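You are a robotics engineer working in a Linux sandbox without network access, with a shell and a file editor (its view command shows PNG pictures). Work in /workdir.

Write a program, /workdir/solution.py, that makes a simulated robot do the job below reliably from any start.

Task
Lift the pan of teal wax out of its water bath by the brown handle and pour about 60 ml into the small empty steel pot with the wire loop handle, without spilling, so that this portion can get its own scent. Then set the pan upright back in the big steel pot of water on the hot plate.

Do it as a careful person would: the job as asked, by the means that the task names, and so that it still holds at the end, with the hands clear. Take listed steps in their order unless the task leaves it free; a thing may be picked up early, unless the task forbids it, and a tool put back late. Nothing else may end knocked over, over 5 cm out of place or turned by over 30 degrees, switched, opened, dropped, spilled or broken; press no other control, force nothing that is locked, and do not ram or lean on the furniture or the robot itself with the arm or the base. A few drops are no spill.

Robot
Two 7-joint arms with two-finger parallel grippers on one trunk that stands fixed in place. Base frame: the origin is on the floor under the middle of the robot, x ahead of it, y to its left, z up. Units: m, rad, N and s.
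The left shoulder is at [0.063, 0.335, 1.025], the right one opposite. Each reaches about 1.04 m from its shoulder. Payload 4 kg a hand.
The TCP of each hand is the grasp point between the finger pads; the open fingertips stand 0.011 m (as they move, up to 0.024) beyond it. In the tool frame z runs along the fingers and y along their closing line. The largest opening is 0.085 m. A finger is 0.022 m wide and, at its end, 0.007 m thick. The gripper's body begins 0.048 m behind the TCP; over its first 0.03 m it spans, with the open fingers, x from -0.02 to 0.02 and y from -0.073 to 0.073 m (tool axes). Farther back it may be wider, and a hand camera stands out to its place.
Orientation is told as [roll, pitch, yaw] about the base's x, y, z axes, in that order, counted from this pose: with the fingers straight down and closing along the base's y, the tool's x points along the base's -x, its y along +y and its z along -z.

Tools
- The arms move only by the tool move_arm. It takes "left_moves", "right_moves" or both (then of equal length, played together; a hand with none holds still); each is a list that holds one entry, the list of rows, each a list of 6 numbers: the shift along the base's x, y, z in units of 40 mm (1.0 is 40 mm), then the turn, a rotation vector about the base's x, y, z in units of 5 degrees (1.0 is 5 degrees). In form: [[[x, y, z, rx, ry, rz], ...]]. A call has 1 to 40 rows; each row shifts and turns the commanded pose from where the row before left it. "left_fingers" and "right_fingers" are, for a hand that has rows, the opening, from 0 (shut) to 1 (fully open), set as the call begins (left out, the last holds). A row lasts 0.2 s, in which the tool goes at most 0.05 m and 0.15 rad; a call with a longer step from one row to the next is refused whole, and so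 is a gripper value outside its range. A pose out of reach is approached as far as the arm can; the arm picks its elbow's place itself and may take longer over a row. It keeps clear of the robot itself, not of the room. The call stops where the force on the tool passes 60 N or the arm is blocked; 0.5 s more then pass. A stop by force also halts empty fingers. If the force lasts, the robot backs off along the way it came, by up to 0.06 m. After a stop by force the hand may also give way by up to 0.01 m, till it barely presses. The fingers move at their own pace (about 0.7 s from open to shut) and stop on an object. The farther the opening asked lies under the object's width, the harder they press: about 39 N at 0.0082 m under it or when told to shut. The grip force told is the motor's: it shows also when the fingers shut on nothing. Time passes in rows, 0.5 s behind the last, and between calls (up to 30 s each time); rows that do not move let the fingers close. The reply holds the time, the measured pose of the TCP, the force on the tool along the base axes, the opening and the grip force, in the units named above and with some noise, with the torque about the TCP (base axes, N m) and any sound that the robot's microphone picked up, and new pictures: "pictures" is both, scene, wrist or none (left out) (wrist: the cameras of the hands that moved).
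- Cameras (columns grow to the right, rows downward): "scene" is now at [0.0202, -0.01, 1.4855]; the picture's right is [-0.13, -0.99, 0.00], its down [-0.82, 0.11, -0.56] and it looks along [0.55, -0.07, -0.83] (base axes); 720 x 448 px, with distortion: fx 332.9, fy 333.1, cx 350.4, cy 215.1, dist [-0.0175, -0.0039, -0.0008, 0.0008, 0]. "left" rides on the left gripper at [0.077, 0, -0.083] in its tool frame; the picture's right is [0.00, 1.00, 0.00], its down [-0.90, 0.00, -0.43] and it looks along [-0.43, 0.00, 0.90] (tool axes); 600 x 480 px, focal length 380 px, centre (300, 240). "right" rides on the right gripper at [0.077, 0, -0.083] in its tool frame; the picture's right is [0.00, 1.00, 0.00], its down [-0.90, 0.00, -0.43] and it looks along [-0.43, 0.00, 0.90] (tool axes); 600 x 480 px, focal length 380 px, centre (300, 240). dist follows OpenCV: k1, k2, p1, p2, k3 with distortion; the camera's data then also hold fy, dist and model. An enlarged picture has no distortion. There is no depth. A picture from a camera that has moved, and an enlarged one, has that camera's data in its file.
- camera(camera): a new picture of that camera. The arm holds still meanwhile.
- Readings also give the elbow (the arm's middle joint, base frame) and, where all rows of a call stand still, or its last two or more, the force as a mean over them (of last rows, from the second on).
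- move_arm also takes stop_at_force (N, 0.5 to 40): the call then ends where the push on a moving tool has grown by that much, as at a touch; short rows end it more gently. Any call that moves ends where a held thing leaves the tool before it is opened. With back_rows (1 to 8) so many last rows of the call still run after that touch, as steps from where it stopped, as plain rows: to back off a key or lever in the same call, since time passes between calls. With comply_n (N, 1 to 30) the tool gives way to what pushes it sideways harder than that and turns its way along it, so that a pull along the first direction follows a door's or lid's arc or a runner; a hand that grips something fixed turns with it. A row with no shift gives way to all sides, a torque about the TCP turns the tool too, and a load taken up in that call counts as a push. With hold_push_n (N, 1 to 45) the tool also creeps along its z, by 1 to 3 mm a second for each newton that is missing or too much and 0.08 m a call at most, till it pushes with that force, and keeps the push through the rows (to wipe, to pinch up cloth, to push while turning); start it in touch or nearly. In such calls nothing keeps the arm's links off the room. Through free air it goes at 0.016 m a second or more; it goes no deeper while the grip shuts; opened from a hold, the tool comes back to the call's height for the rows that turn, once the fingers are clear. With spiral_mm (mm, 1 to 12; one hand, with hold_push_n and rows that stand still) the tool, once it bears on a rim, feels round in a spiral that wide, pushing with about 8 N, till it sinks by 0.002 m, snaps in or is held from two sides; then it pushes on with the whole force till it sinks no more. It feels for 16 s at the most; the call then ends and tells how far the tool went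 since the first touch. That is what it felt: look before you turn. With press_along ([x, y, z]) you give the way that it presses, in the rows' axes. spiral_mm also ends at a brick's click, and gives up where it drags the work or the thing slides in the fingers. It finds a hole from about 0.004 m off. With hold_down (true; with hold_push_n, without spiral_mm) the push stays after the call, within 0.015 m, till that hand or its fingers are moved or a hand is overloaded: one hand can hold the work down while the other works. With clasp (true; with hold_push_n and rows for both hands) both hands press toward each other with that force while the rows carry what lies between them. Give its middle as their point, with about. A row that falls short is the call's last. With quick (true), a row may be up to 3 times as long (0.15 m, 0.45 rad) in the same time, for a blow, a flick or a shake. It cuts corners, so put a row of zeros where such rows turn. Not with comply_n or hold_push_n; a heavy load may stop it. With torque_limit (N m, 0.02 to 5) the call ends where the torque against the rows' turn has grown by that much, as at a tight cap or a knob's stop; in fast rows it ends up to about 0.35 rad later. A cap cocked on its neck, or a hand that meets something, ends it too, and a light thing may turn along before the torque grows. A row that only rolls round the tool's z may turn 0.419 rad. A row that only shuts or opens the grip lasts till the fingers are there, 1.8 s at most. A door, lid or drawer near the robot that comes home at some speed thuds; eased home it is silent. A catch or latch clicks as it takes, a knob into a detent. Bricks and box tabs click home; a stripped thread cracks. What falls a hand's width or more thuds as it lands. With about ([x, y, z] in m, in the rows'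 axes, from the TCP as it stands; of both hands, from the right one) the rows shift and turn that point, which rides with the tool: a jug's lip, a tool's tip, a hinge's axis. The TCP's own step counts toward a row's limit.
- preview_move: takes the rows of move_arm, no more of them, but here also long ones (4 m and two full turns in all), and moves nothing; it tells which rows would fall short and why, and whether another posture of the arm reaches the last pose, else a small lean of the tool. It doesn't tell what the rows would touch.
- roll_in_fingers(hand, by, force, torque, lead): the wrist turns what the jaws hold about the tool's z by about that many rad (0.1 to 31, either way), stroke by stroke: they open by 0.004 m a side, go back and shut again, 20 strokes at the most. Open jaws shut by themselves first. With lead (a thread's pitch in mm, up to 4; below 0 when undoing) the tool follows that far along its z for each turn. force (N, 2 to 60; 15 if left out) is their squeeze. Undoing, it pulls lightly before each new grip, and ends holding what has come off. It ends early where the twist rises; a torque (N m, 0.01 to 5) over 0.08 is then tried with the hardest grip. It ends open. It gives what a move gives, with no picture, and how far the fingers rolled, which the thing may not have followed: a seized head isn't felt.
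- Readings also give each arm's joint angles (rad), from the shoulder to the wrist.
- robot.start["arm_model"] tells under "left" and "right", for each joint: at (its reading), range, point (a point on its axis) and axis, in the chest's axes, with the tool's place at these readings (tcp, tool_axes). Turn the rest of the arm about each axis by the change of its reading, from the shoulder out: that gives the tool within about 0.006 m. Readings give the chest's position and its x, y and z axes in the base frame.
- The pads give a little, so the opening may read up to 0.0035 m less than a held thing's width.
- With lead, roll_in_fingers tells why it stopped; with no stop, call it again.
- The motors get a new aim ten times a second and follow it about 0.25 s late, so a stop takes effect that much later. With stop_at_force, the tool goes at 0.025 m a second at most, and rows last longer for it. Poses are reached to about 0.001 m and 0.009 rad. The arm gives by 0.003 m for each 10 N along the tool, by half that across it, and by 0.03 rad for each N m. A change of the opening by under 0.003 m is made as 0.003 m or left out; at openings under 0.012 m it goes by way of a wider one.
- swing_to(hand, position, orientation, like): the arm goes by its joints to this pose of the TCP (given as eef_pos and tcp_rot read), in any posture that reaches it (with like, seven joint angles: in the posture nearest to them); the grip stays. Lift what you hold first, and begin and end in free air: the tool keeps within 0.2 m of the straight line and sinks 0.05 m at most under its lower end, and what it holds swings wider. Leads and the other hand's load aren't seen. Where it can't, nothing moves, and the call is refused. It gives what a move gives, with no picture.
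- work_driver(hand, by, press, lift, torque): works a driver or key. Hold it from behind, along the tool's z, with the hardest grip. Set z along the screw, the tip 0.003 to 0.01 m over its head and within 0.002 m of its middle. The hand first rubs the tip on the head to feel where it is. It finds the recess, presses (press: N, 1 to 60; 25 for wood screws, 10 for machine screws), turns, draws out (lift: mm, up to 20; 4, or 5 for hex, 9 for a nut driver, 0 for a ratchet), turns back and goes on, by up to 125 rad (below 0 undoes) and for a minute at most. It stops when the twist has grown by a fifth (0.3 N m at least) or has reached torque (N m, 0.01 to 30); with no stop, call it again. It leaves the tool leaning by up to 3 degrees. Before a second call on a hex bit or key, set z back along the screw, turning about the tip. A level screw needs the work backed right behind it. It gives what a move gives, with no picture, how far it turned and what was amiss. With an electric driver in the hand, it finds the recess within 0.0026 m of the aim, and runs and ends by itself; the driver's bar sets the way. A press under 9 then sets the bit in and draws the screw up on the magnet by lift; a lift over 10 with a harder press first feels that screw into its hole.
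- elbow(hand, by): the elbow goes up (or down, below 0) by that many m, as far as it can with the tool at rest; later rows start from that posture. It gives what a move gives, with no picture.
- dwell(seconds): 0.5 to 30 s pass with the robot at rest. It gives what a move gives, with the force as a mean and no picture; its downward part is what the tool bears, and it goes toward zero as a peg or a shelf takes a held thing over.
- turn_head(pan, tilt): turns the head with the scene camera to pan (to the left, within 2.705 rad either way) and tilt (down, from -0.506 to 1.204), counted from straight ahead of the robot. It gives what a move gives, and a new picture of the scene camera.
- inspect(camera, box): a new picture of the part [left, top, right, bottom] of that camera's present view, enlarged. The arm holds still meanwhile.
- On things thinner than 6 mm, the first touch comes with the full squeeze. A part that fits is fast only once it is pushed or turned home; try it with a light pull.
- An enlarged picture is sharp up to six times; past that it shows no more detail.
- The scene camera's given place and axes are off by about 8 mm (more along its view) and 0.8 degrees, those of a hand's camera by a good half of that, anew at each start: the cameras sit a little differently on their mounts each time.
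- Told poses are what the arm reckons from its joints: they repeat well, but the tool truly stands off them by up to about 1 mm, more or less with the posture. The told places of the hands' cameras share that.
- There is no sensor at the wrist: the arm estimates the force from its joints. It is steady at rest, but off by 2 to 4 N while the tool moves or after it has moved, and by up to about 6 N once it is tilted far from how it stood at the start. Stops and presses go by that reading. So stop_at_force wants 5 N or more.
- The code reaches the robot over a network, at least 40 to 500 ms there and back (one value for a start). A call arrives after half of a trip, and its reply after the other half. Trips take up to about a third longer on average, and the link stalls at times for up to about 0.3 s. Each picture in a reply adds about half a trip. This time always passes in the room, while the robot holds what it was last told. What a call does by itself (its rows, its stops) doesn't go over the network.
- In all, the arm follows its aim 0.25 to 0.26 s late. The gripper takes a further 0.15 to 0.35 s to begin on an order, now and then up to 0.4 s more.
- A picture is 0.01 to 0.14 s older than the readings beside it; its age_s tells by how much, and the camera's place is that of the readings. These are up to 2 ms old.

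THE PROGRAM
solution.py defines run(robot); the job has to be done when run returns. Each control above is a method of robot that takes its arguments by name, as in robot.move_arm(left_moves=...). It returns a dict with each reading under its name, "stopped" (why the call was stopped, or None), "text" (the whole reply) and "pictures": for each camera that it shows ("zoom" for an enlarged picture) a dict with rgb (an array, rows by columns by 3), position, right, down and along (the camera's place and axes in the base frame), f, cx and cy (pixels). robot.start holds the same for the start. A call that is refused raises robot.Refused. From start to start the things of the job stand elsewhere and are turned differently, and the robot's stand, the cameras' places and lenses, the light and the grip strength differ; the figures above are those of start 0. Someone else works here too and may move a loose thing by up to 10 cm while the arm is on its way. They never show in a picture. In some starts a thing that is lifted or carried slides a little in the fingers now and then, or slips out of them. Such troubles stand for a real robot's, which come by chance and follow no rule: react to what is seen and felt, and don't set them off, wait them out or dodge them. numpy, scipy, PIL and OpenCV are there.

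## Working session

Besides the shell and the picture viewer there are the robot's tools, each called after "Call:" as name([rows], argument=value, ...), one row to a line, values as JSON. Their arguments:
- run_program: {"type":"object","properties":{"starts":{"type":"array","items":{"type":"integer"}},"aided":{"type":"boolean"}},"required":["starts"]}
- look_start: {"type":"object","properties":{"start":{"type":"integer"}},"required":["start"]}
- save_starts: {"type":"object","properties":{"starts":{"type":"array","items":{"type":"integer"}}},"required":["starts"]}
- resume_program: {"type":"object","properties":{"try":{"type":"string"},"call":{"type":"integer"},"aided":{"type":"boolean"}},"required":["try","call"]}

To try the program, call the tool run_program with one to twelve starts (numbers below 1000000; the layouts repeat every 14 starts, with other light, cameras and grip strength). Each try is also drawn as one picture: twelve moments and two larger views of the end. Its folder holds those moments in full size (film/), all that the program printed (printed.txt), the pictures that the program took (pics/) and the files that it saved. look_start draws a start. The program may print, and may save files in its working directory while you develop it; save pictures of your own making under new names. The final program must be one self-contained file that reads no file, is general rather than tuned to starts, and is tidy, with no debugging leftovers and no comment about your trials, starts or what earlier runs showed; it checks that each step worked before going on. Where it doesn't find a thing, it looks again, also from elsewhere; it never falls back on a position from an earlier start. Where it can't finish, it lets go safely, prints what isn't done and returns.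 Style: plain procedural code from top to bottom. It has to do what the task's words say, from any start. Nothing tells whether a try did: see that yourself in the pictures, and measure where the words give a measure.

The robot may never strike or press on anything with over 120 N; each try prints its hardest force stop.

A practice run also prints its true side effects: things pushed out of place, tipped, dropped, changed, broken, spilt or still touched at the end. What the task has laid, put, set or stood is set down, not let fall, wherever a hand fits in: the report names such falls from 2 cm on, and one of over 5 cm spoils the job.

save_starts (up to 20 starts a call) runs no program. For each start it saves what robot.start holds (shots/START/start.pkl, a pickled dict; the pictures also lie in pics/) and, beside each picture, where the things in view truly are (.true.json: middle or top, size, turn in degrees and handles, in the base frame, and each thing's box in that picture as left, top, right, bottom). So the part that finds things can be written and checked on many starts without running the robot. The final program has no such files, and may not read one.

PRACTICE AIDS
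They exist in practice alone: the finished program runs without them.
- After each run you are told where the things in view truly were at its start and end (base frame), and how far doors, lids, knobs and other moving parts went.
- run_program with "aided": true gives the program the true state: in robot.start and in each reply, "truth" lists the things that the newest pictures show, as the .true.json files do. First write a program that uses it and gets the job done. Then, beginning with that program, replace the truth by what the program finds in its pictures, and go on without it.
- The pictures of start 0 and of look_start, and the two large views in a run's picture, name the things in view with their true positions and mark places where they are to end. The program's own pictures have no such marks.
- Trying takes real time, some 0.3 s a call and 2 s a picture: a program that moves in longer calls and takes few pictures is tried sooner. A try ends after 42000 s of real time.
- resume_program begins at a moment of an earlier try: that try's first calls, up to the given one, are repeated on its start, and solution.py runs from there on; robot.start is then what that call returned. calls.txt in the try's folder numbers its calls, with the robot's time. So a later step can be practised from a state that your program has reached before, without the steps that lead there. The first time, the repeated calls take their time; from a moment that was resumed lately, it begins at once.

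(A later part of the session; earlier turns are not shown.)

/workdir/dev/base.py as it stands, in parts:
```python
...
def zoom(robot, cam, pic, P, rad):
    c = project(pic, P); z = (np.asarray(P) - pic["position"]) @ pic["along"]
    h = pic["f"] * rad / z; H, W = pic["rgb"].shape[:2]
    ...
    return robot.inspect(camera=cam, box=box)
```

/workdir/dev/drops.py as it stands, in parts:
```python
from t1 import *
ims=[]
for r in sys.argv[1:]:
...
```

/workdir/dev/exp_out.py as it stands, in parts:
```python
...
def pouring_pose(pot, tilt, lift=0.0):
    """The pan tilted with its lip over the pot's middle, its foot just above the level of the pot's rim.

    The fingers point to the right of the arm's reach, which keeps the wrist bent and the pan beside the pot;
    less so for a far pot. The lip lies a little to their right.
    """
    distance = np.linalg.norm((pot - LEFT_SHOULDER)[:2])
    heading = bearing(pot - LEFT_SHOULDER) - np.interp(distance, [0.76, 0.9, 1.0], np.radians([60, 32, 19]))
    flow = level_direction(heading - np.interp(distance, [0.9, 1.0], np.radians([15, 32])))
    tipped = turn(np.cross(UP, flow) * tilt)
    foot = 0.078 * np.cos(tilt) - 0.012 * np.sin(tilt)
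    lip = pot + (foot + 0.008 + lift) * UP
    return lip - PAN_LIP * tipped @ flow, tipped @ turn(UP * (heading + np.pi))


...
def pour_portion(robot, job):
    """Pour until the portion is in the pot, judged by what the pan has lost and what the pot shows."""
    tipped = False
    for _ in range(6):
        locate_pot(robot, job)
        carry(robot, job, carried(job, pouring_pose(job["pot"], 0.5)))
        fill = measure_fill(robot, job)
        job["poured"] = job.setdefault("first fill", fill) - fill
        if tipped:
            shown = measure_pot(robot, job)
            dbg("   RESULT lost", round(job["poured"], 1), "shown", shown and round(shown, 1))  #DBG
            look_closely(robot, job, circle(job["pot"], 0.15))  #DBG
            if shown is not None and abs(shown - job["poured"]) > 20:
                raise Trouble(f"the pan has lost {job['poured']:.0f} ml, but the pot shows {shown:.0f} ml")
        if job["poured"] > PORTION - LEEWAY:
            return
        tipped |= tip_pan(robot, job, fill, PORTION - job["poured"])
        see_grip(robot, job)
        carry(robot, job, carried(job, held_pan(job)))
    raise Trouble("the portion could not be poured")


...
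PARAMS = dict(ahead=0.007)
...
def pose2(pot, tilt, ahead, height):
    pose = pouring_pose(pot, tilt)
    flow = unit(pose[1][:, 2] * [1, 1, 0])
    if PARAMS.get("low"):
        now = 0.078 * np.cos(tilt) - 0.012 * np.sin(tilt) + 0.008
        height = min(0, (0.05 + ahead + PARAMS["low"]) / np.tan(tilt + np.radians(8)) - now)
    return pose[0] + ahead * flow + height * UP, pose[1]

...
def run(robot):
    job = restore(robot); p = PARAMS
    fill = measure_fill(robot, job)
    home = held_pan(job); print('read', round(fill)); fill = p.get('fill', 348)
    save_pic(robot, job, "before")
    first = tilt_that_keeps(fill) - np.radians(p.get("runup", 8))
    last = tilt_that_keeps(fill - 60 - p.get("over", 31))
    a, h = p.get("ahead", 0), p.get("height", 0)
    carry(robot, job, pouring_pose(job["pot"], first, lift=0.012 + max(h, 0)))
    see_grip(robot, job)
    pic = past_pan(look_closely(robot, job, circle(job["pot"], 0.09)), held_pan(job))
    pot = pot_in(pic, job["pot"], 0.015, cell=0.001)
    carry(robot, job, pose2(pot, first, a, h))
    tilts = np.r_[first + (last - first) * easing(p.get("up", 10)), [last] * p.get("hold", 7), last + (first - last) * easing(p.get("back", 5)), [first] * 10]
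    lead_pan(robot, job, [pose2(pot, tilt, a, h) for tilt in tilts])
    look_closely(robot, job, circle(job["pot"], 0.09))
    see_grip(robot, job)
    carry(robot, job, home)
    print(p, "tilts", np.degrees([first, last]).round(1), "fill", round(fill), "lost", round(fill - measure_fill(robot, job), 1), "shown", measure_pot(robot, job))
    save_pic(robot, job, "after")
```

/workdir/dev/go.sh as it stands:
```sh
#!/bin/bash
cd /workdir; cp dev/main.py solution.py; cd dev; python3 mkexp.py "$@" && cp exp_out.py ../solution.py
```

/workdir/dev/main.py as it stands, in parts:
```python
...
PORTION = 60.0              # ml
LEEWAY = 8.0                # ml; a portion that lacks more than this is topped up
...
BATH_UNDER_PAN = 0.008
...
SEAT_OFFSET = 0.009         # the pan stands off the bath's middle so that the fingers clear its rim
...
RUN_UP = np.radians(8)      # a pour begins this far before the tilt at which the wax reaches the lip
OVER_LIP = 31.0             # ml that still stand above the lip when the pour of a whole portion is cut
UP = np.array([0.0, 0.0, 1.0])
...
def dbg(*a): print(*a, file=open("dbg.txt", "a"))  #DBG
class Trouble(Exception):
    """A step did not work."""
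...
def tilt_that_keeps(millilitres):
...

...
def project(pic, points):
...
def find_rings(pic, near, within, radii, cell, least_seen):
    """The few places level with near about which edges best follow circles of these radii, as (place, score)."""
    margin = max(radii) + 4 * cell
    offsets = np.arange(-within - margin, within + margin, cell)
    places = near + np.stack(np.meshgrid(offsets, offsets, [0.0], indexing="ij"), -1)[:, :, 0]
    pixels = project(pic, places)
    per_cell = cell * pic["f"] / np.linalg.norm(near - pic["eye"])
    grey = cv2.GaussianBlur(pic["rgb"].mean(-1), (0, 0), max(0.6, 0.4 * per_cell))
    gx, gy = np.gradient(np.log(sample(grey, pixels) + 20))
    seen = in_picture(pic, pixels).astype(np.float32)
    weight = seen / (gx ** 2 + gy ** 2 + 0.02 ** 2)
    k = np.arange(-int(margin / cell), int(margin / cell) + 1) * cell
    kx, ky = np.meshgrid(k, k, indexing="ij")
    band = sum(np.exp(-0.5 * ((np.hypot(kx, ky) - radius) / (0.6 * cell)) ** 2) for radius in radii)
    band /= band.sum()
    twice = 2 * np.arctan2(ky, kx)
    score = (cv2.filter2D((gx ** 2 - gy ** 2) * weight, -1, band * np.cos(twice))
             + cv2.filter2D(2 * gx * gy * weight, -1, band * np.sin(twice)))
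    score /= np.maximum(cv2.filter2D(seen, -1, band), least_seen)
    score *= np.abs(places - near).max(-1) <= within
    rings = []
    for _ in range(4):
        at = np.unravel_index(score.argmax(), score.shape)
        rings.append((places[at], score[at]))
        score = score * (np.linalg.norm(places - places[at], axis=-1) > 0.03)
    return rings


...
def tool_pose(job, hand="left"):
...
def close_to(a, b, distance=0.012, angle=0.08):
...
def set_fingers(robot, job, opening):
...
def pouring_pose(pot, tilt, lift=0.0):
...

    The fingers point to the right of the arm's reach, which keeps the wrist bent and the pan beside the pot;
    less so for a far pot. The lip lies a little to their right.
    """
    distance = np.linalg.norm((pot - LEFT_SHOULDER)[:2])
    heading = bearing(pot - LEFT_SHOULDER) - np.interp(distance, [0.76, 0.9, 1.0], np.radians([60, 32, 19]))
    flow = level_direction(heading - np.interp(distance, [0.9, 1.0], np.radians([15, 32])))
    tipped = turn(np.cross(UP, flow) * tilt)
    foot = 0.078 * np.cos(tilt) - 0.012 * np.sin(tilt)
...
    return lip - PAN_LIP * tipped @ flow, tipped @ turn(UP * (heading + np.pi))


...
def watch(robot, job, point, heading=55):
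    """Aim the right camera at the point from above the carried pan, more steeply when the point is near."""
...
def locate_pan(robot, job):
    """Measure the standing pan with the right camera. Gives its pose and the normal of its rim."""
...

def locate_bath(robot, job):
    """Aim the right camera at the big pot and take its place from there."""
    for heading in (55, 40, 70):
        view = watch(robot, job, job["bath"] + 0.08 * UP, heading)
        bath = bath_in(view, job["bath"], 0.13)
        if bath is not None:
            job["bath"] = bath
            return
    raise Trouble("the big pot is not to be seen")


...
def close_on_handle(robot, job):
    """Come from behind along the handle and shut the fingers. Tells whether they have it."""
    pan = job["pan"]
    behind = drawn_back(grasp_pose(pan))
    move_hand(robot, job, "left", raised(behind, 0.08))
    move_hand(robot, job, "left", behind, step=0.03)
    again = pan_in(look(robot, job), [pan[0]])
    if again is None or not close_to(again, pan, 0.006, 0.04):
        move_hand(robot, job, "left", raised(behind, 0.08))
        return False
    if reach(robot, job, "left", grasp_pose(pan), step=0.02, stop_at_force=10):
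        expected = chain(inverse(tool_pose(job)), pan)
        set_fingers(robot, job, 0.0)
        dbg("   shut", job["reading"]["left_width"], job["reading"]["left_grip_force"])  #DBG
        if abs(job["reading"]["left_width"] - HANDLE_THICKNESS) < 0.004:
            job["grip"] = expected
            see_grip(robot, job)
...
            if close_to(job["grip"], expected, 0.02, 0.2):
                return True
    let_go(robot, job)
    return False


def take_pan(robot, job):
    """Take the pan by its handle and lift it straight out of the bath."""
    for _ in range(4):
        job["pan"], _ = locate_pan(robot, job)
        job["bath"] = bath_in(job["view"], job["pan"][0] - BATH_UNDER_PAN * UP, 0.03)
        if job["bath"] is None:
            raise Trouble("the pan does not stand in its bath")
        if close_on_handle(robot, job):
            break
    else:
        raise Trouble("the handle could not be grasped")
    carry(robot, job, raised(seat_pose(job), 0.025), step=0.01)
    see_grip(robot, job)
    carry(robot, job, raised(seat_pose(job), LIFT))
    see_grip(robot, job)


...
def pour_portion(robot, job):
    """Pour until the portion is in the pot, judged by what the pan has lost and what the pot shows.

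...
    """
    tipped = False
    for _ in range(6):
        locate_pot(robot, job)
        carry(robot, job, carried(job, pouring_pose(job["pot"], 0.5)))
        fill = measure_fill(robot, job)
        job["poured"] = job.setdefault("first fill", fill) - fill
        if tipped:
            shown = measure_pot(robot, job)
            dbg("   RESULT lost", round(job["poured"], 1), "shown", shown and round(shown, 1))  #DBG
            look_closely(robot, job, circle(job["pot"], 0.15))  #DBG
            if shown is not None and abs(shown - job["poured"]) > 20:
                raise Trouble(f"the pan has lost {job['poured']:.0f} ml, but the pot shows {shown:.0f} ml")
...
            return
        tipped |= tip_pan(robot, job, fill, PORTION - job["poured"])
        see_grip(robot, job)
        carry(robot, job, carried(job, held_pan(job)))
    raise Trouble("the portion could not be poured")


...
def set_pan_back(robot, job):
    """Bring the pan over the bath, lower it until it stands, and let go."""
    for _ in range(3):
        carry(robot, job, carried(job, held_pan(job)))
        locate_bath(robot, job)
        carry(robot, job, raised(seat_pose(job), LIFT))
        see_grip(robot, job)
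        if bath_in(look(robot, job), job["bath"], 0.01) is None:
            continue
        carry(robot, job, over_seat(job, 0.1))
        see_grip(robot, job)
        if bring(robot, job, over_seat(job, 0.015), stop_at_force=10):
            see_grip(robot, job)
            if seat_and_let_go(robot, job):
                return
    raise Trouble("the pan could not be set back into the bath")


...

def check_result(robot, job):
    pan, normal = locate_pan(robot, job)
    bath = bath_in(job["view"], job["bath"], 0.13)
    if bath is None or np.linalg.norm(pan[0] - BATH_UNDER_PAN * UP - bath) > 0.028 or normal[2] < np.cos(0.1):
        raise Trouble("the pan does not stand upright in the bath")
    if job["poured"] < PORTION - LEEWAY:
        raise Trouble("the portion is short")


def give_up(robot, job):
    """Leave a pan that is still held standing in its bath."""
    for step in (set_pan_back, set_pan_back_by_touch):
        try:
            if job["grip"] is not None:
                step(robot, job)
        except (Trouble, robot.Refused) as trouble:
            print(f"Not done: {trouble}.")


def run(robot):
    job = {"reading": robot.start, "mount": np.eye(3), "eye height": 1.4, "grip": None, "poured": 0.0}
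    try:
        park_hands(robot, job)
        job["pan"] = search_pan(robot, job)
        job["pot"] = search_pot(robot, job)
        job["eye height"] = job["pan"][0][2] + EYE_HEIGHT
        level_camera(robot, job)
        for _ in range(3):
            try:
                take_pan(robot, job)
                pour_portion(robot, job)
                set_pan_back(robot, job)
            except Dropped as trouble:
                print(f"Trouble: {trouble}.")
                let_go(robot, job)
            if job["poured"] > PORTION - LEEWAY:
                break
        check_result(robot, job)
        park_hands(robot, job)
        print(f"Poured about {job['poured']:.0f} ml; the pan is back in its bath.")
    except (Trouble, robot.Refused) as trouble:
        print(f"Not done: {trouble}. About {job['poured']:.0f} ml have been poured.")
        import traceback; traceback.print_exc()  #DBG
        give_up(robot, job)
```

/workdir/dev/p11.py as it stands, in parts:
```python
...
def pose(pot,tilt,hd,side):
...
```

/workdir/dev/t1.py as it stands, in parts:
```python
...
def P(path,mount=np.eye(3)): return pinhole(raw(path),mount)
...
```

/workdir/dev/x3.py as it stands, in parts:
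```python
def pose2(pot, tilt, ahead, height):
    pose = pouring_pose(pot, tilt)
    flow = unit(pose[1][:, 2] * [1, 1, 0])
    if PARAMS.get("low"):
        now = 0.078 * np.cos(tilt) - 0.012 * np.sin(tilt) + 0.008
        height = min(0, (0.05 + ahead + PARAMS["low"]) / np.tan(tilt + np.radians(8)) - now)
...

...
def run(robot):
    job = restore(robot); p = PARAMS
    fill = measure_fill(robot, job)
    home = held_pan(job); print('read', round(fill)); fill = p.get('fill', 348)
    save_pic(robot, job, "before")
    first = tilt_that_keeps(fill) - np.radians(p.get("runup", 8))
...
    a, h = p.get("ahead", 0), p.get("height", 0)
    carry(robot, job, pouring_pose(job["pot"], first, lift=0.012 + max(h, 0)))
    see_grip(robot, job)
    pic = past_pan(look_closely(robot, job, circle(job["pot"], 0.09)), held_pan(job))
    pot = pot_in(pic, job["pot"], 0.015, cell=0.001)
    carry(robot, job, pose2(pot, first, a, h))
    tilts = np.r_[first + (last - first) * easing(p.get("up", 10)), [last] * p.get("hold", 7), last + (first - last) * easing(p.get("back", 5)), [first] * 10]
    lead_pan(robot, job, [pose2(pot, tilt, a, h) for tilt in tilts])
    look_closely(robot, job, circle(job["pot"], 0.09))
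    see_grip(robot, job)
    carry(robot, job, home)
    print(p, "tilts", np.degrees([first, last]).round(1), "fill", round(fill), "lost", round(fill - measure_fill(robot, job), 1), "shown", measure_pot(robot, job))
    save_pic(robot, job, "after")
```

Call:
resume_program(try="017_start45", call=22)

```text
start 45: the program ran to its end; ended at 74 s after 19 calls; force stops 0; side effects: spilled 5 ml or g; wax pan is still touched; something was spilt; picture: runs/025_start45/film.png
truly, at the start (base frame, m): wax pan middle [0.345, 0.041, 0.998], turned 76.0 degrees; melting pot middle [0.893, 0.147, 0.909], turned -81.0 degrees; water bath top [0.331, -0.028, 0.953], turned -90.0 degrees; steel pot middle [0.331, -0.028, 0.987], turned -90.0 degrees; hot plate middle [0.331, -0.028, 0.915], turned -90.0 degrees; glue stick middle [0.469, -0.065, 0.927], turned -23.0 degrees; glue stick middle [0.469, -0.079, 0.923], turned -42.0 degrees; glue stick middle [0.469, -0.051, 0.924], turned -3.0 degrees; glue stick middle [0.483, -0.084, 0.925], turned -17.0 degrees; flower glass middle [0.436, 0.28, 0.913], turned -87.0 degrees; glue stick middle [0.483, -0.07, 0.925], turned -9.0 degrees; flower glass middle [0.379, 0.279, 0.913], turned -52.0 degrees; glue stick middle [0.469, -0.036, 0.924], turned -57.0 degrees; glue stick middle [0.483, -0.056, 0.925], turned -51.0 degrees; glue stick middle [0.483, -0.041, 0.927], turned -56.0 degrees; glue stick middle [0.497, -0.079, 0.927], turned -69.0 degrees
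truly, at the end (base frame, m): wax pan middle [0.834, 0.275, 1.146], turned 128.0 degrees; melting pot middle [0.893, 0.147, 0.909], turned -81.0 degrees; water bath top [0.331, -0.028, 0.953], turned -90.0 degrees; used wick tab middle [0.61, 0.428, 0.958], turned -90.0 degrees; used wick tab middle [0.597, 0.394, 0.958], turned -90.0 degrees; used wick tab middle [0.587, 0.385, 0.958], turned -90.0 degrees; used wick tab middle [0.589, 0.408, 0.958], turned -90.0 degrees; dye bottle cap middle [0.641, 0.221, 0.932], turned -55.0 degrees; used wick tab middle [0.574, 0.387, 0.958], turned -90.0 degrees; used wick tab middle [0.593, 0.44, 0.958], turned -90.0 degrees; used wick tab middle [0.57, 0.401, 0.958], turned -90.0 degrees; flower glass middle [0.621, 0.335, 0.913], turned -67.0 degrees; chopstick middle [0.579, 0.467, 0.975], turned -30.0 degrees; used wick tab middle [0.572, 0.417, 0.958], turned -90.0 degrees; chopstick middle [0.568, 0.458, 0.974], turned -28.0 degrees; flower glass middle [0.618, 0.394, 0.913], turned -76.0 degrees
read 342
{'ahead': -0.028} tilts [21.9 38.9] fill 348 lost 68.3 shown 57.726344013453556
```

```bash
cd /workdir; dev/go.sh 017_start45 x3.py 'dict(ahead=0.007)'
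```

```text
(no output)
```

Call:
resume_program(try="017_start45", call=22)

```text
start 45: the program ran to its end; ended at 75 s after 19 calls; force stops 0; side effects: wax pan is still touched; picture: runs/026_start45/film.png
truly, at the start (base frame, m): wax pan middle [0.345, 0.041, 0.998], turned 76.0 degrees; melting pot middle [0.893, 0.147, 0.909], turned -81.0 degrees; water bath top [0.331, -0.028, 0.953], turned -90.0 degrees; steel pot middle [0.331, -0.028, 0.987], turned -90.0 degrees; hot plate middle [0.331, -0.028, 0.915], turned -90.0 degrees; glue stick middle [0.469, -0.065, 0.927], turned -23.0 degrees; glue stick middle [0.469, -0.079, 0.923], turned -42.0 degrees; glue stick middle [0.469, -0.051, 0.924], turned -3.0 degrees; glue stick middle [0.483, -0.084, 0.925], turned -17.0 degrees; flower glass middle [0.436, 0.28, 0.913], turned -87.0 degrees; glue stick middle [0.483, -0.07, 0.925], turned -9.0 degrees; flower glass middle [0.379, 0.279, 0.913], turned -52.0 degrees; glue stick middle [0.469, -0.036, 0.924], turned -57.0 degrees; glue stick middle [0.483, -0.056, 0.925], turned -51.0 degrees; glue stick middle [0.483, -0.041, 0.927], turned -56.0 degrees; glue stick middle [0.497, -0.079, 0.927], turned -69.0 degrees
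truly, at the end (base frame, m): wax pan middle [0.833, 0.274, 1.145], turned 127.0 degrees; melting pot middle [0.893, 0.147, 0.909], turned -81.0 degrees; water bath top [0.331, -0.028, 0.953], turned -90.0 degrees; used wick tab middle [0.61, 0.428, 0.958], turned -90.0 degrees; used wick tab middle [0.597, 0.394, 0.958], turned -90.0 degrees; used wick tab middle [0.587, 0.385, 0.958], turned -90.0 degrees; used wick tab middle [0.589, 0.408, 0.958], turned -90.0 degrees; used wick tab middle [0.593, 0.44, 0.958], turned -90.0 degrees; used wick tab middle [0.574, 0.387, 0.958], turned -90.0 degrees; chopstick middle [0.579, 0.467, 0.975], turned -30.0 degrees; used wick tab middle [0.57, 0.401, 0.958], turned -90.0 degrees; used wick tab middle [0.572, 0.417, 0.958], turned -90.0 degrees; dye bottle cap middle [0.641, 0.221, 0.932], turned -55.0 degrees; chopstick middle [0.568, 0.458, 0.974], turned -28.0 degrees; flower glass middle [0.621, 0.335, 0.913], turned -67.0 degrees; flower glass middle [0.618, 0.394, 0.913], turned -76.0 degrees
read 342
{'ahead': 0.007} tilts [21.9 38.9] fill 348 lost 67.9 shown 61.15376167700348
```

```bash
cd /workdir/dev; ls ../runs | tail -8; python3 drops.py 020 021 023 024 025 026
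```

```text
019_start45
020_start45
021_start45
022_start45
023_start45
024_start45
025_start45
026_start45
020 marks 96 area 3651
021 marks 72 area 2246
023 marks 166 area 11760
024 marks 102 area 3179
025 marks 121 area 5020
026 marks 114 area 4050
```

View /workdir/pics/a.png

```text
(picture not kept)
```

```bash
cd /workdir; python3 - <<'E'
s=open('dev/main.py').read()
s=s.replace('''RUN_UP = np.radians(8) ''','''SLIDE_LIMIT = 0.025         # a pan that has slid this far in the fingers is set back and taken anew
LIP_BEHIND = 0.006          # the lip stays this far short of the pot's middle, as the stream arcs forward
RUN_UP = np.radians(8) ''')
s=s.replace('''    lip = pot + (foot + 0.008 + lift) * UP
''','''    lip = pot - LIP_BEHIND * flow + (foot + 0.008 + lift) * UP
''')
s=s.replace('''"""The pan tilted with its lip over the pot's middle, its foot''','''"""The pan tilted with its lip over the pot, its foot''')
s=s.replace('''            if close_to(job["grip"], expected, 0.02, 0.2):
                return True
''','''            job["first grip"] = job["grip"]
            if close_to(job["grip"], expected, 0.02, 0.2):
                return True
''')
s=s.replace('''    """Pour until the portion is in the pot, judged by what the pan has lost and what the pot shows."""
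''','''    """Pour until the portion is in the pot, judged by what the pan has lost and what the pot shows.

    It ends early if the pan has slid so far in the fingers that it has to be taken anew.
    """
''')
s=s.replace('''        if job["poured"] > PORTION - LEEWAY:
            return
        tipped |=''','''        if job["poured"] > PORTION - LEEWAY or not close_to(job["grip"], job["first grip"], SLIDE_LIMIT, 0.35):
            return
        tipped |=''')
open('dev/main.py','w').write(s)
s=open('dev/x3.py').read()
s=s.replace("    return pose[0] + ahead * flow + height * UP, pose[1]","    return pose[0] + ahead * flow + height * UP + PARAMS.get('side', 0) * np.cross(UP, flow), pose[1]")
s=s.replace('''    last = tilt_that_keeps(fill - 60 - p.get("over", 31))''','''    amount = p.get("amount", 60)
    last = tilt_that_keeps(fill - amount - p.get("over", 31) * (amount / 60) ** 0.3)''')
open('dev/x3.py','w').write(s)
E
diff dev/main.py runs/017_start45/solution.py; dev/go.sh 017_start45 x3.py 'dict(side=0.016)'
```

```text
32,33d31
< SLIDE_LIMIT = 0.025         # a pan that has slid this far in the fingers is set back and taken anew
< LIP_BEHIND = 0.006          # the lip stays this far short of the pot's middle, as the stream arcs forward
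494c492
<     """The pan tilted with its lip over the pot, its foot just above the level of the pot's rim.
---
>     """The pan tilted with its lip over the pot's middle, its foot just above the level of the pot's rim.
504c502
<     lip = pot - LIP_BEHIND * flow + (foot + 0.008 + lift) * UP
---
>     lip = pot + (foot + 0.008 + lift) * UP
675d672
<             job["first grip"] = job["grip"]
720,723c717
<     """Pour until the portion is in the pot, judged by what the pan has lost and what the pot shows.
< 
<     It ends early if the pan has slid so far in the fingers that it has to be taken anew.
<     """
---
>     """Pour until the portion is in the pot, judged by what the pan has lost and what the pot shows."""
736c730
<         if job["poured"] > PORTION - LEEWAY or not close_to(job["grip"], job["first grip"], SLIDE_LIMIT, 0.35):
---
>         if job["poured"] > PORTION - LEEWAY:
```

Call:
resume_program(try="017_start45", call=22)

```text
start 45: the program ran to its end; ended at 74 s after 19 calls; force stops 0; side effects: wax pan is still touched; picture: runs/027_start45/film.png
truly, at the start (base frame, m): wax pan middle [0.345, 0.041, 0.998], turned 76.0 degrees; melting pot middle [0.893, 0.147, 0.909], turned -81.0 degrees; water bath top [0.331, -0.028, 0.953], turned -90.0 degrees; steel pot middle [0.331, -0.028, 0.987], turned -90.0 degrees; hot plate middle [0.331, -0.028, 0.915], turned -90.0 degrees; glue stick middle [0.469, -0.065, 0.927], turned -23.0 degrees; glue stick middle [0.469, -0.079, 0.923], turned -42.0 degrees; glue stick middle [0.469, -0.051, 0.924], turned -3.0 degrees; glue stick middle [0.483, -0.084, 0.925], turned -17.0 degrees; flower glass middle [0.436, 0.28, 0.913], turned -87.0 degrees; glue stick middle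 [0.483, -0.07, 0.925], turned -9.0 degrees; flower glass middle [0.379, 0.279, 0.913], turned -52.0 degrees; glue stick middle [0.469, -0.036, 0.924], turned -57.0 degrees; glue stick middle [0.483, -0.056, 0.925], turned -51.0 degrees; glue stick middle [0.483, -0.041, 0.927], turned -56.0 degrees; glue stick middle [0.497, -0.079, 0.927], turned -69.0 degrees
truly, at the end (base frame, m): wax pan middle [0.833, 0.275, 1.146], turned 127.0 degrees; melting pot middle [0.893, 0.147, 0.909], turned -81.0 degrees; water bath top [0.331, -0.028, 0.953], turned -90.0 degrees; used wick tab middle [0.61, 0.428, 0.958], turned -90.0 degrees; used wick tab middle [0.597, 0.394, 0.958], turned -90.0 degrees; used wick tab middle [0.587, 0.385, 0.958], turned -90.0 degrees; used wick tab middle [0.589, 0.408, 0.958], turned -90.0 degrees; dye bottle cap middle [0.641, 0.221, 0.932], turned -55.0 degrees; used wick tab middle [0.574, 0.387, 0.958], turned -90.0 degrees; used wick tab middle [0.593, 0.44, 0.958], turned -90.0 degrees; used wick tab middle [0.57, 0.401, 0.958], turned -90.0 degrees; flower glass middle [0.621, 0.335, 0.913], turned -67.0 degrees; chopstick middle [0.579, 0.467, 0.975], turned -30.0 degrees; used wick tab middle [0.572, 0.417, 0.958], turned -90.0 degrees; chopstick middle [0.568, 0.458, 0.974], turned -28.0 degrees; flower glass middle [0.618, 0.394, 0.913], turned -76.0 degrees
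read 342
{'side': 0.016} tilts [21.9 38.9] fill 348 lost 75.8 shown 63.13234185801168
```

```bash
cd /workdir; dev/go.sh 017_start45 x3.py 'dict(side=-0.016)'
```

```text
(no output)
```

Call:
resume_program(try="017_start45", call=22)

```text
start 45: the program ran to its end; ended at 74 s after 19 calls; force stops 0; side effects: wax pan is still touched; picture: runs/028_start45/film.png
truly, at the start (base frame, m): wax pan middle [0.345, 0.041, 0.998], turned 76.0 degrees; melting pot middle [0.893, 0.147, 0.909], turned -81.0 degrees; water bath top [0.331, -0.028, 0.953], turned -90.0 degrees; steel pot middle [0.331, -0.028, 0.987], turned -90.0 degrees; hot plate middle [0.331, -0.028, 0.915], turned -90.0 degrees; glue stick middle [0.469, -0.065, 0.927], turned -23.0 degrees; glue stick middle [0.469, -0.079, 0.923], turned -42.0 degrees; glue stick middle [0.469, -0.051, 0.924], turned -3.0 degrees; glue stick middle [0.483, -0.084, 0.925], turned -17.0 degrees; flower glass middle [0.436, 0.28, 0.913], turned -87.0 degrees; glue stick middle [0.483, -0.07, 0.925], turned -9.0 degrees; flower glass middle [0.379, 0.279, 0.913], turned -52.0 degrees; glue stick middle [0.469, -0.036, 0.924], turned -57.0 degrees; glue stick middle [0.483, -0.056, 0.925], turned -51.0 degrees; glue stick middle [0.483, -0.041, 0.927], turned -56.0 degrees; glue stick middle [0.497, -0.079, 0.927], turned -69.0 degrees
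truly, at the end (base frame, m): wax pan middle [0.836, 0.271, 1.145], turned 126.0 degrees; melting pot middle [0.893, 0.147, 0.909], turned -81.0 degrees; water bath top [0.331, -0.028, 0.953], turned -90.0 degrees; used wick tab middle [0.61, 0.428, 0.958], turned -90.0 degrees; used wick tab middle [0.597, 0.394, 0.958], turned -90.0 degrees; used wick tab middle [0.587, 0.385, 0.958], turned -90.0 degrees; used wick tab middle [0.589, 0.408, 0.958], turned -90.0 degrees; used wick tab middle [0.593, 0.44, 0.958], turned -90.0 degrees; used wick tab middle [0.574, 0.387, 0.958], turned -90.0 degrees; dye bottle cap middle [0.641, 0.221, 0.932], turned -55.0 degrees; used wick tab middle [0.57, 0.401, 0.958], turned -90.0 degrees; chopstick middle [0.579, 0.467, 0.975], turned -30.0 degrees; flower glass middle [0.621, 0.335, 0.913], turned -67.0 degrees; used wick tab middle [0.572, 0.417, 0.958], turned -90.0 degrees; chopstick middle [0.568, 0.458, 0.974], turned -28.0 degrees; flower glass middle [0.618, 0.394, 0.913], turned -76.0 degrees
read 336
{'side': -0.016} tilts [21.9 38.9] fill 348 lost 73.5 shown 61.15376167700348
```

```bash
cd /workdir; dev/go.sh 017_start45 x3.py 'dict(amount=10)'
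```

```text
(no output)
```

Call:
resume_program(try="017_start45", call=22)

```text
start 45: the program ran to its end; ended at 75 s after 20 calls; force stops 0; side effects: wax pan is still touched; picture: runs/029_start45/film.png
truly, at the start (base frame, m): wax pan middle [0.345, 0.041, 0.998], turned 76.0 degrees; melting pot middle [0.893, 0.147, 0.909], turned -81.0 degrees; water bath top [0.331, -0.028, 0.953], turned -90.0 degrees; steel pot middle [0.331, -0.028, 0.987], turned -90.0 degrees; hot plate middle [0.331, -0.028, 0.915], turned -90.0 degrees; glue stick middle [0.469, -0.065, 0.927], turned -23.0 degrees; glue stick middle [0.469, -0.079, 0.923], turned -42.0 degrees; glue stick middle [0.469, -0.051, 0.924], turned -3.0 degrees; glue stick middle [0.483, -0.084, 0.925], turned -17.0 degrees; flower glass middle [0.436, 0.28, 0.913], turned -87.0 degrees; glue stick middle [0.483, -0.07, 0.925], turned -9.0 degrees; flower glass middle [0.379, 0.279, 0.913], turned -52.0 degrees; glue stick middle [0.469, -0.036, 0.924], turned -57.0 degrees; glue stick middle [0.483, -0.056, 0.925], turned -51.0 degrees; glue stick middle [0.483, -0.041, 0.927], turned -56.0 degrees; glue stick middle [0.497, -0.079, 0.927], turned -69.0 degrees
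truly, at the end (base frame, m): wax pan middle [0.837, 0.276, 1.146], turned 130.0 degrees; melting pot middle [0.893, 0.147, 0.909], turned -81.0 degrees; water bath top [0.331, -0.028, 0.953], turned -90.0 degrees; used wick tab middle [0.61, 0.428, 0.958], turned -90.0 degrees; used wick tab middle [0.597, 0.394, 0.958], turned -90.0 degrees; used wick tab middle [0.587, 0.385, 0.958], turned -90.0 degrees; used wick tab middle [0.589, 0.408, 0.958], turned -90.0 degrees; dye bottle cap middle [0.641, 0.221, 0.932], turned -55.0 degrees; used wick tab middle [0.593, 0.44, 0.958], turned -90.0 degrees; used wick tab middle [0.574, 0.387, 0.958], turned -90.0 degrees; used wick tab middle [0.57, 0.401, 0.958], turned -90.0 degrees; flower glass middle [0.621, 0.335, 0.913], turned -67.0 degrees; chopstick middle [0.579, 0.467, 0.975], turned -30.0 degrees; used wick tab middle [0.572, 0.417, 0.958], turned -90.0 degrees; chopstick middle [0.568, 0.458, 0.974], turned -28.0 degrees; flower glass middle [0.618, 0.394, 0.913], turned -76.0 degrees
read 332
{'amount': 10} tilts [21.9 32.8] fill 348 lost 23.8 shown 16.293547419631807
```

```bash
cd /workdir/dev; ls ../runs | tail -4; python3 drops.py 027 028 029
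```

```text
026_start45
027_start45
028_start45
029_start45
027 marks 71 area 1945
028 marks 174 area 8424
029 marks 97 area 4683
```

View /workdir/pics/a.png

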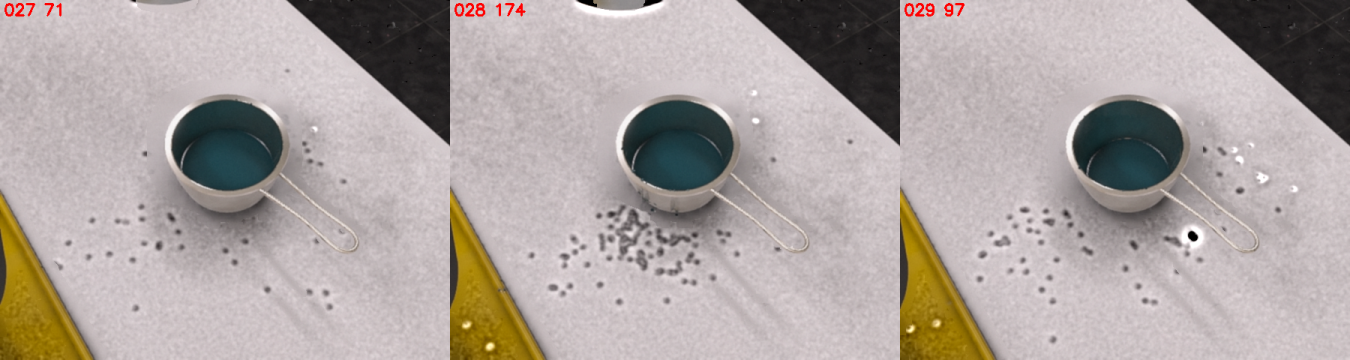

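```bash
cd /workdir; cp dev/main.py solution.py; cd dev; cat > pre.py <<'E'
from t1 import *
import re
fs=[]
for run in sorted(sum([glob.glob('/workdir/runs/'+a) for a in sys.argv[1:]],[])):
    t=open(run+'/dbg.txt').read(); c0=np.array(re.findall(r'pot \[([^\]]*)\]',t)[-1].split(),float)
    for f in sorted(glob.glob(run+'/pics/*zoom.png')):
        p=P(f)
        if np.linalg.norm(project(p,c0)-[300,240])<40: fs.append(f); break
print(*fs)
E
python3 sheet.py 4 380 $(python3 pre.py '017_*')
```

```text
(no output)
```

View /workdir/pics/a.png

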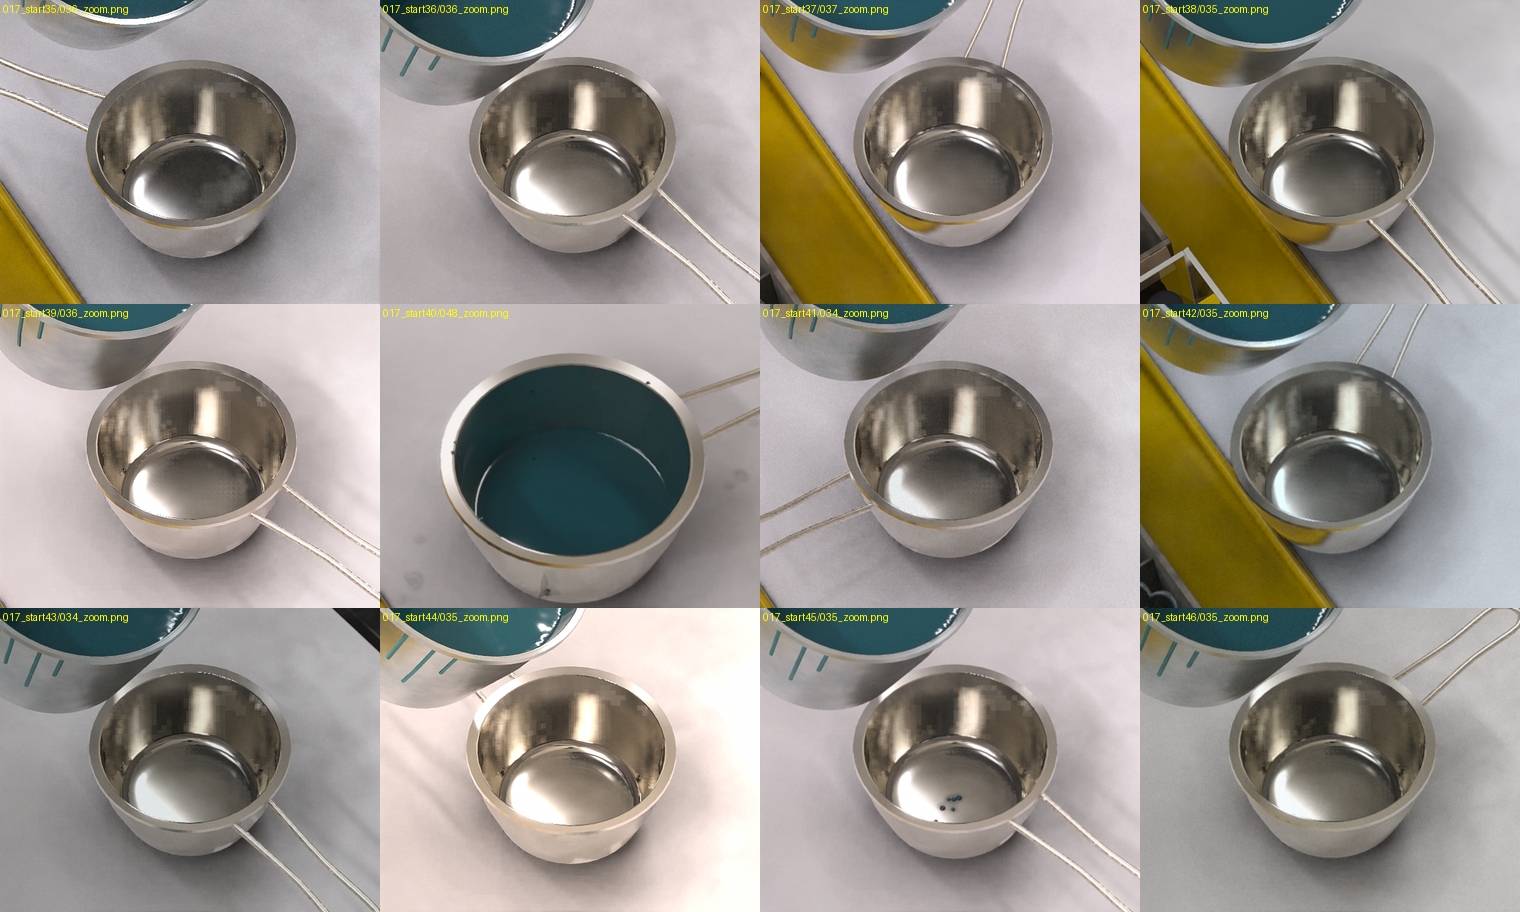

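```bash
cd /workdir; cat > dev/inject1.py <<'E'

# ---- development only: injected faults
_n = {}
def _first(name):
    _n[name] = _n.get(name, 0) + 1
    return _n[name]
_close, _pour, _tip, _see = close_on_handle, pour_portion, tip_pan, see_grip
def close_on_handle(robot, job):
    if _first("close") == 1:
        job["pan"] = job["pan"][0] + [0.012, 0.01, 0], job["pan"][1]; print("inject: pan elsewhere")
    ok = _close(robot, job); print("grasp", ok, job["reading"]["t"]); return ok
def see_grip(robot, job):
    if _first("see") == 2:
        print("inject: let it fall from the low lift"); set_fingers(robot, job, 0.6)
        job["reading"] = robot.move_arm(left_moves=[[list(-0.25 * tool_pose(job)[1][:, 2] * [1, 1, 0]) + [0, 0, 0]] * 7])
        set_fingers(robot, job, 0.0)
    return _see(robot, job)
def pour_portion(robot, job):
    k = _first("pour")
    if k == 1:
        job["first grip"] = job["first grip"][0] + [0, 0, -0.04], job["first grip"][1]; job["pot"] = job["pot"] + [0.07, -0.07, 0]; print("inject: slid, pot elsewhere")
    _pour(robot, job); print("poured", job["poured"], job["reading"]["t"])
def tip_pan(robot, job, fill, amount):
    k = _first("tip")
    if k == 1: job["pot"] = job["pot"] + [-0.03, -0.04, 0]; print("inject: pot elsewhere at the last moment")
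    if k == 2: amount = 42; print("inject: short pour")
    ok = _tip(robot, job, fill, amount); print("tip", round(amount), ok, job["reading"]["t"]); return ok
E
cat dev/main.py dev/inject1.py > solution.py
```

```text
(no output)
```

Call:
run_program(starts=[44,35], aided=true)

```text
start 44: the program ran to its end; ended at 267 s after 147 calls; force stops 0; side effects: none; picture: runs/030_start44/film.png
truly, at the start (base frame, m): wax pan middle [0.395, 0.041, 0.998], turned 76.0 degrees; melting pot middle [0.913, 0.264, 0.909], turned 98.0 degrees; water bath top [0.381, -0.028, 0.953], turned -90.0 degrees; steel pot middle [0.381, -0.028, 0.987], turned -90.0 degrees; hot plate middle [0.381, -0.028, 0.915], turned -90.0 degrees; heat dial middle [0.291, -0.039, 0.912], turned to 0.0 degrees (shut 0.0, open 210.0); glue stick middle [0.519, -0.065, 0.927], turned -23.0 degrees; glue stick middle [0.519, -0.079, 0.923], turned -42.0 degrees; glue stick middle [0.519, -0.051, 0.924], turned -3.0 degrees; glue stick middle [0.519, -0.036, 0.924], turned -57.0 degrees; glue stick middle [0.533, -0.07, 0.925], turned -9.0 degrees; glue stick middle [0.533, -0.084, 0.925], turned -17.0 degrees; glue stick middle [0.533, -0.041, 0.927], turned -56.0 degrees; glue stick middle [0.533, -0.056, 0.925], turned -51.0 degrees; glue stick middle [0.547, -0.065, 0.928], turned -83.0 degrees; glue stick middle [0.547, -0.079, 0.927], turned -69.0 degrees
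truly, at the end (base frame, m): wax pan middle [0.396, 0.035, 0.998], turned 76.0 degrees; melting pot middle [0.913, 0.264, 0.909], turned 98.0 degrees; water bath top [0.381, -0.028, 0.953], turned -90.0 degrees; flower glass middle [0.429, 0.279, 0.913], turned -52.0 degrees; flower glass middle [0.486, 0.28, 0.913], turned -87.0 degrees; flower glass middle [0.428, 0.337, 0.913], turned -46.0 degrees; flower glass middle [0.485, 0.338, 0.913], turned -78.0 degrees; flower glass middle [0.372, 0.278, 0.913], turned -88.0 degrees; flower glass middle [0.371, 0.337, 0.913], turned -73.0 degrees; flower glass middle [0.559, 0.272, 0.913], turned -90.0 degrees; flower glass middle [0.556, 0.33, 0.913], turned -89.0 degrees; used wick tab middle [0.624, 0.387, 0.958], turned -90.0 degrees; front glass carton middle [0.422, 0.382, 0.912], turned -89.0 degrees; flower glass middle [0.427, 0.395, 0.913], turned -79.0 degrees; flower glass middle [0.484, 0.396, 0.913], turned -87.0 degrees; used wick tab middle [0.62, 0.401, 0.958], turned -90.0 degrees
truly, parts that move: heat dial turns from 0 (shut) to 210 (open) degrees: 0 at the start, 0 to 0 on the way, 0 at the end
inject: pan elsewhere
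grasp False 27.2
grasp True 40.4
inject: let it fall from the low lift
Trouble: the pan slipped out of the fingers.
grasp True 76.8
inject: slid, pot elsewhere
poured 0.0 98.9
grasp True 145.4
inject: pot elsewhere at the last moment
tip 60 False 168.9
inject: short pour
tip 42 True 193.6
tip 17 True 217.8
poured 57.43608185591759 225.9
Poured about 57 ml; the pan is back in its bath.

start 35: the program ran to its end; ended at 245 s after 148 calls; force stops 0; side effects: none; picture: runs/030_start35/film.png
truly, at the start (base frame, m): wax pan middle [0.345, -0.009, 0.998], turned 76.0 degrees; melting pot middle [0.771, 0.028, 0.909], turned 123.0 degrees; water bath top [0.331, -0.078, 0.953], turned -90.0 degrees; steel pot middle [0.331, -0.078, 0.987], turned -90.0 degrees; flower glass middle [0.436, 0.23, 0.913], turned -87.0 degrees; flower glass middle [0.379, 0.229, 0.913], turned -52.0 degrees; glue stick middle [0.469, -0.129, 0.923], turned -42.0 degrees; glue stick middle [0.483, -0.134, 0.925], turned -17.0 degrees; flower glass middle [0.509, 0.222, 0.913], turned -90.0 degrees; glue stick middle [0.469, -0.115, 0.927], turned -23.0 degrees; glitter tube cap middle [0.536, -0.131, 0.951], turned -90.0 degrees; glue stick middle [0.483, -0.12, 0.925], turned -9.0 degrees; glue stick middle [0.497, -0.129, 0.927], turned -69.0 degrees; glue stick middle [0.511, -0.134, 0.926], turned -45.0 degrees; glue stick middle [0.497, -0.115, 0.928], turned -83.0 degrees; glitter tube cap middle [0.54, -0.115, 0.951], turned -90.0 degrees
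truly, at the end (base frame, m): wax pan middle [0.347, -0.015, 0.998], turned 77.0 degrees; melting pot middle [0.771, 0.028, 0.909], turned 123.0 degrees; water bath top [0.331, -0.078, 0.953], turned -90.0 degrees; used wick tab middle [0.574, 0.337, 0.958], turned -90.0 degrees; used wick tab middle [0.57, 0.351, 0.958], turned -90.0 degrees; chopstick middle [0.568, 0.408, 0.974], turned -28.0 degrees; used wick tab middle [0.572, 0.367, 0.958], turned -90.0 degrees; cut wick end middle [0.584, 0.351, 0.956], turned -52.0 degrees; used wick tab middle [0.563, 0.383, 0.958], turned -90.0 degrees; used wick tab middle [0.589, 0.358, 0.958], turned -90.0 degrees; kidney dish middle [0.534, 0.402, 0.965], turned -90.0 degrees; cut wick end middle [0.564, 0.392, 0.957], turned -5.0 degrees; chopstick middle [0.579, 0.417, 0.975], turned -30.0 degrees; cut wick end middle [0.58, 0.375, 0.957], turned -77.0 degrees; used wick tab middle [0.556, 0.401, 0.958], turned -90.0 degrees; flower glass middle [0.435, 0.288, 0.913], turned -78.0 degrees
truly, parts that move: heat dial turns from 0 (shut) to 210 (open) degrees: 0 at the start, 0 to 0 on the way, 0 at the end
inject: pan elsewhere
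grasp False 27.2
grasp True 39.7
inject: let it fall from the low lift
Trouble: the pan slipped out of the fingers.
grasp True 73.9
inject: slid, pot elsewhere
poured 0.0 93.4
grasp True 135.5
inject: pot elsewhere at the last moment
tip 60 False 156.4
inject: short pour
tip 42 True 179.2
tip 16 True 202.0
poured 61.7741740281559 209.7
Poured about 62 ml; the pan is back in its bath.
```

```bash
cd /workdir; python3 - <<'E'
s=open('dev/main.py').read()
a=s.index('def locate_bath'); b=s.index('def see_grip')
s=s[:a]+'''def locate_bath(robot, job, near, within):
    """Aim the right camera at the big pot, whose rim lies within this distance of near, and take its place."""
    for heading in (55, 40, 70):
        bath = bath_in(watch(robot, job, near + 0.08 * UP, heading), near, within)
        if bath is not None:
            job["bath"] = bath
            return
    raise Trouble("the big pot is not to be seen where the pan belongs")


'''+s[b:]
s=s.replace('''        job["bath"] = bath_in(job["view"], job["pan"][0] - BATH_UNDER_PAN * UP, 0.03)
        if job["bath"] is None:
            raise Trouble("the pan does not stand in its bath")
''','''        locate_bath(robot, job, job["pan"][0] - BATH_UNDER_PAN * UP, 0.03)
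''')
s=s.replace('''        locate_bath(robot, job)
''','''        locate_bath(robot, job, job["bath"], 0.13)
''')
a=s.index('def check_result'); b=s.index('def give_up')
s=s[:a]+'''def check_result(robot, job):
    """The pan has to stand upright in the bath, and the portion has to be about right."""
    (centre, _), normal = locate_pan(robot, job)
    locate_bath(robot, job, job["bath"], 0.13)
    if np.linalg.norm(centre - BATH_UNDER_PAN * UP - job["bath"]) > 0.028 or normal[2] < np.cos(0.1):
        raise Trouble("the pan does not stand upright in the bath")
    if not PORTION - LEEWAY < job["poured"] < PORTION + 1.5 * LEEWAY:
        raise Trouble(f"the portion is not close to {PORTION:.0f} ml")


'''+s[b:]
s=s.replace('''        for _ in range(3):
            try:
                take_pan''','''        for _ in range(4):
            try:
                take_pan''')
open('dev/main.py','w').write(s)
E
cat > dev/inject2.py <<'E'

# ---- development only: injected faults
_s = {"see": 0, "blind": 0, "bath": False}
_see, _fit, _pour, _bath = see_grip, fit_teal_rim, pour_portion, bath_in
def see_grip(robot, job):
    _s["see"] += 1
    if _s["see"] in (3, 4, 7): _s["blind"] = 1; _s["eye"] = job["view"]["eye"]; print("inject: pan unseen from here", job["reading"]["t"])
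    try: return _see(robot, job)
    finally: _s["blind"] = 0
def fit_teal_rim(pic, centre, normal, radius, may_tilt):
    if _s["blind"] and np.linalg.norm(pic["eye"] - _s["eye"]) < 0.005: return centre, normal, 0.0
    return _fit(pic, centre, normal, radius, may_tilt)
def pour_portion(robot, job):
    _pour(robot, job); _s["bath"] = True; print("inject: bath unseen")
def bath_in(pic, near, within):
    return None if _s["bath"] else _bath(pic, near, within)
E
cat dev/main.py dev/inject2.py | grep -v "traceback" > solution.py
```

```text
(no output)
```

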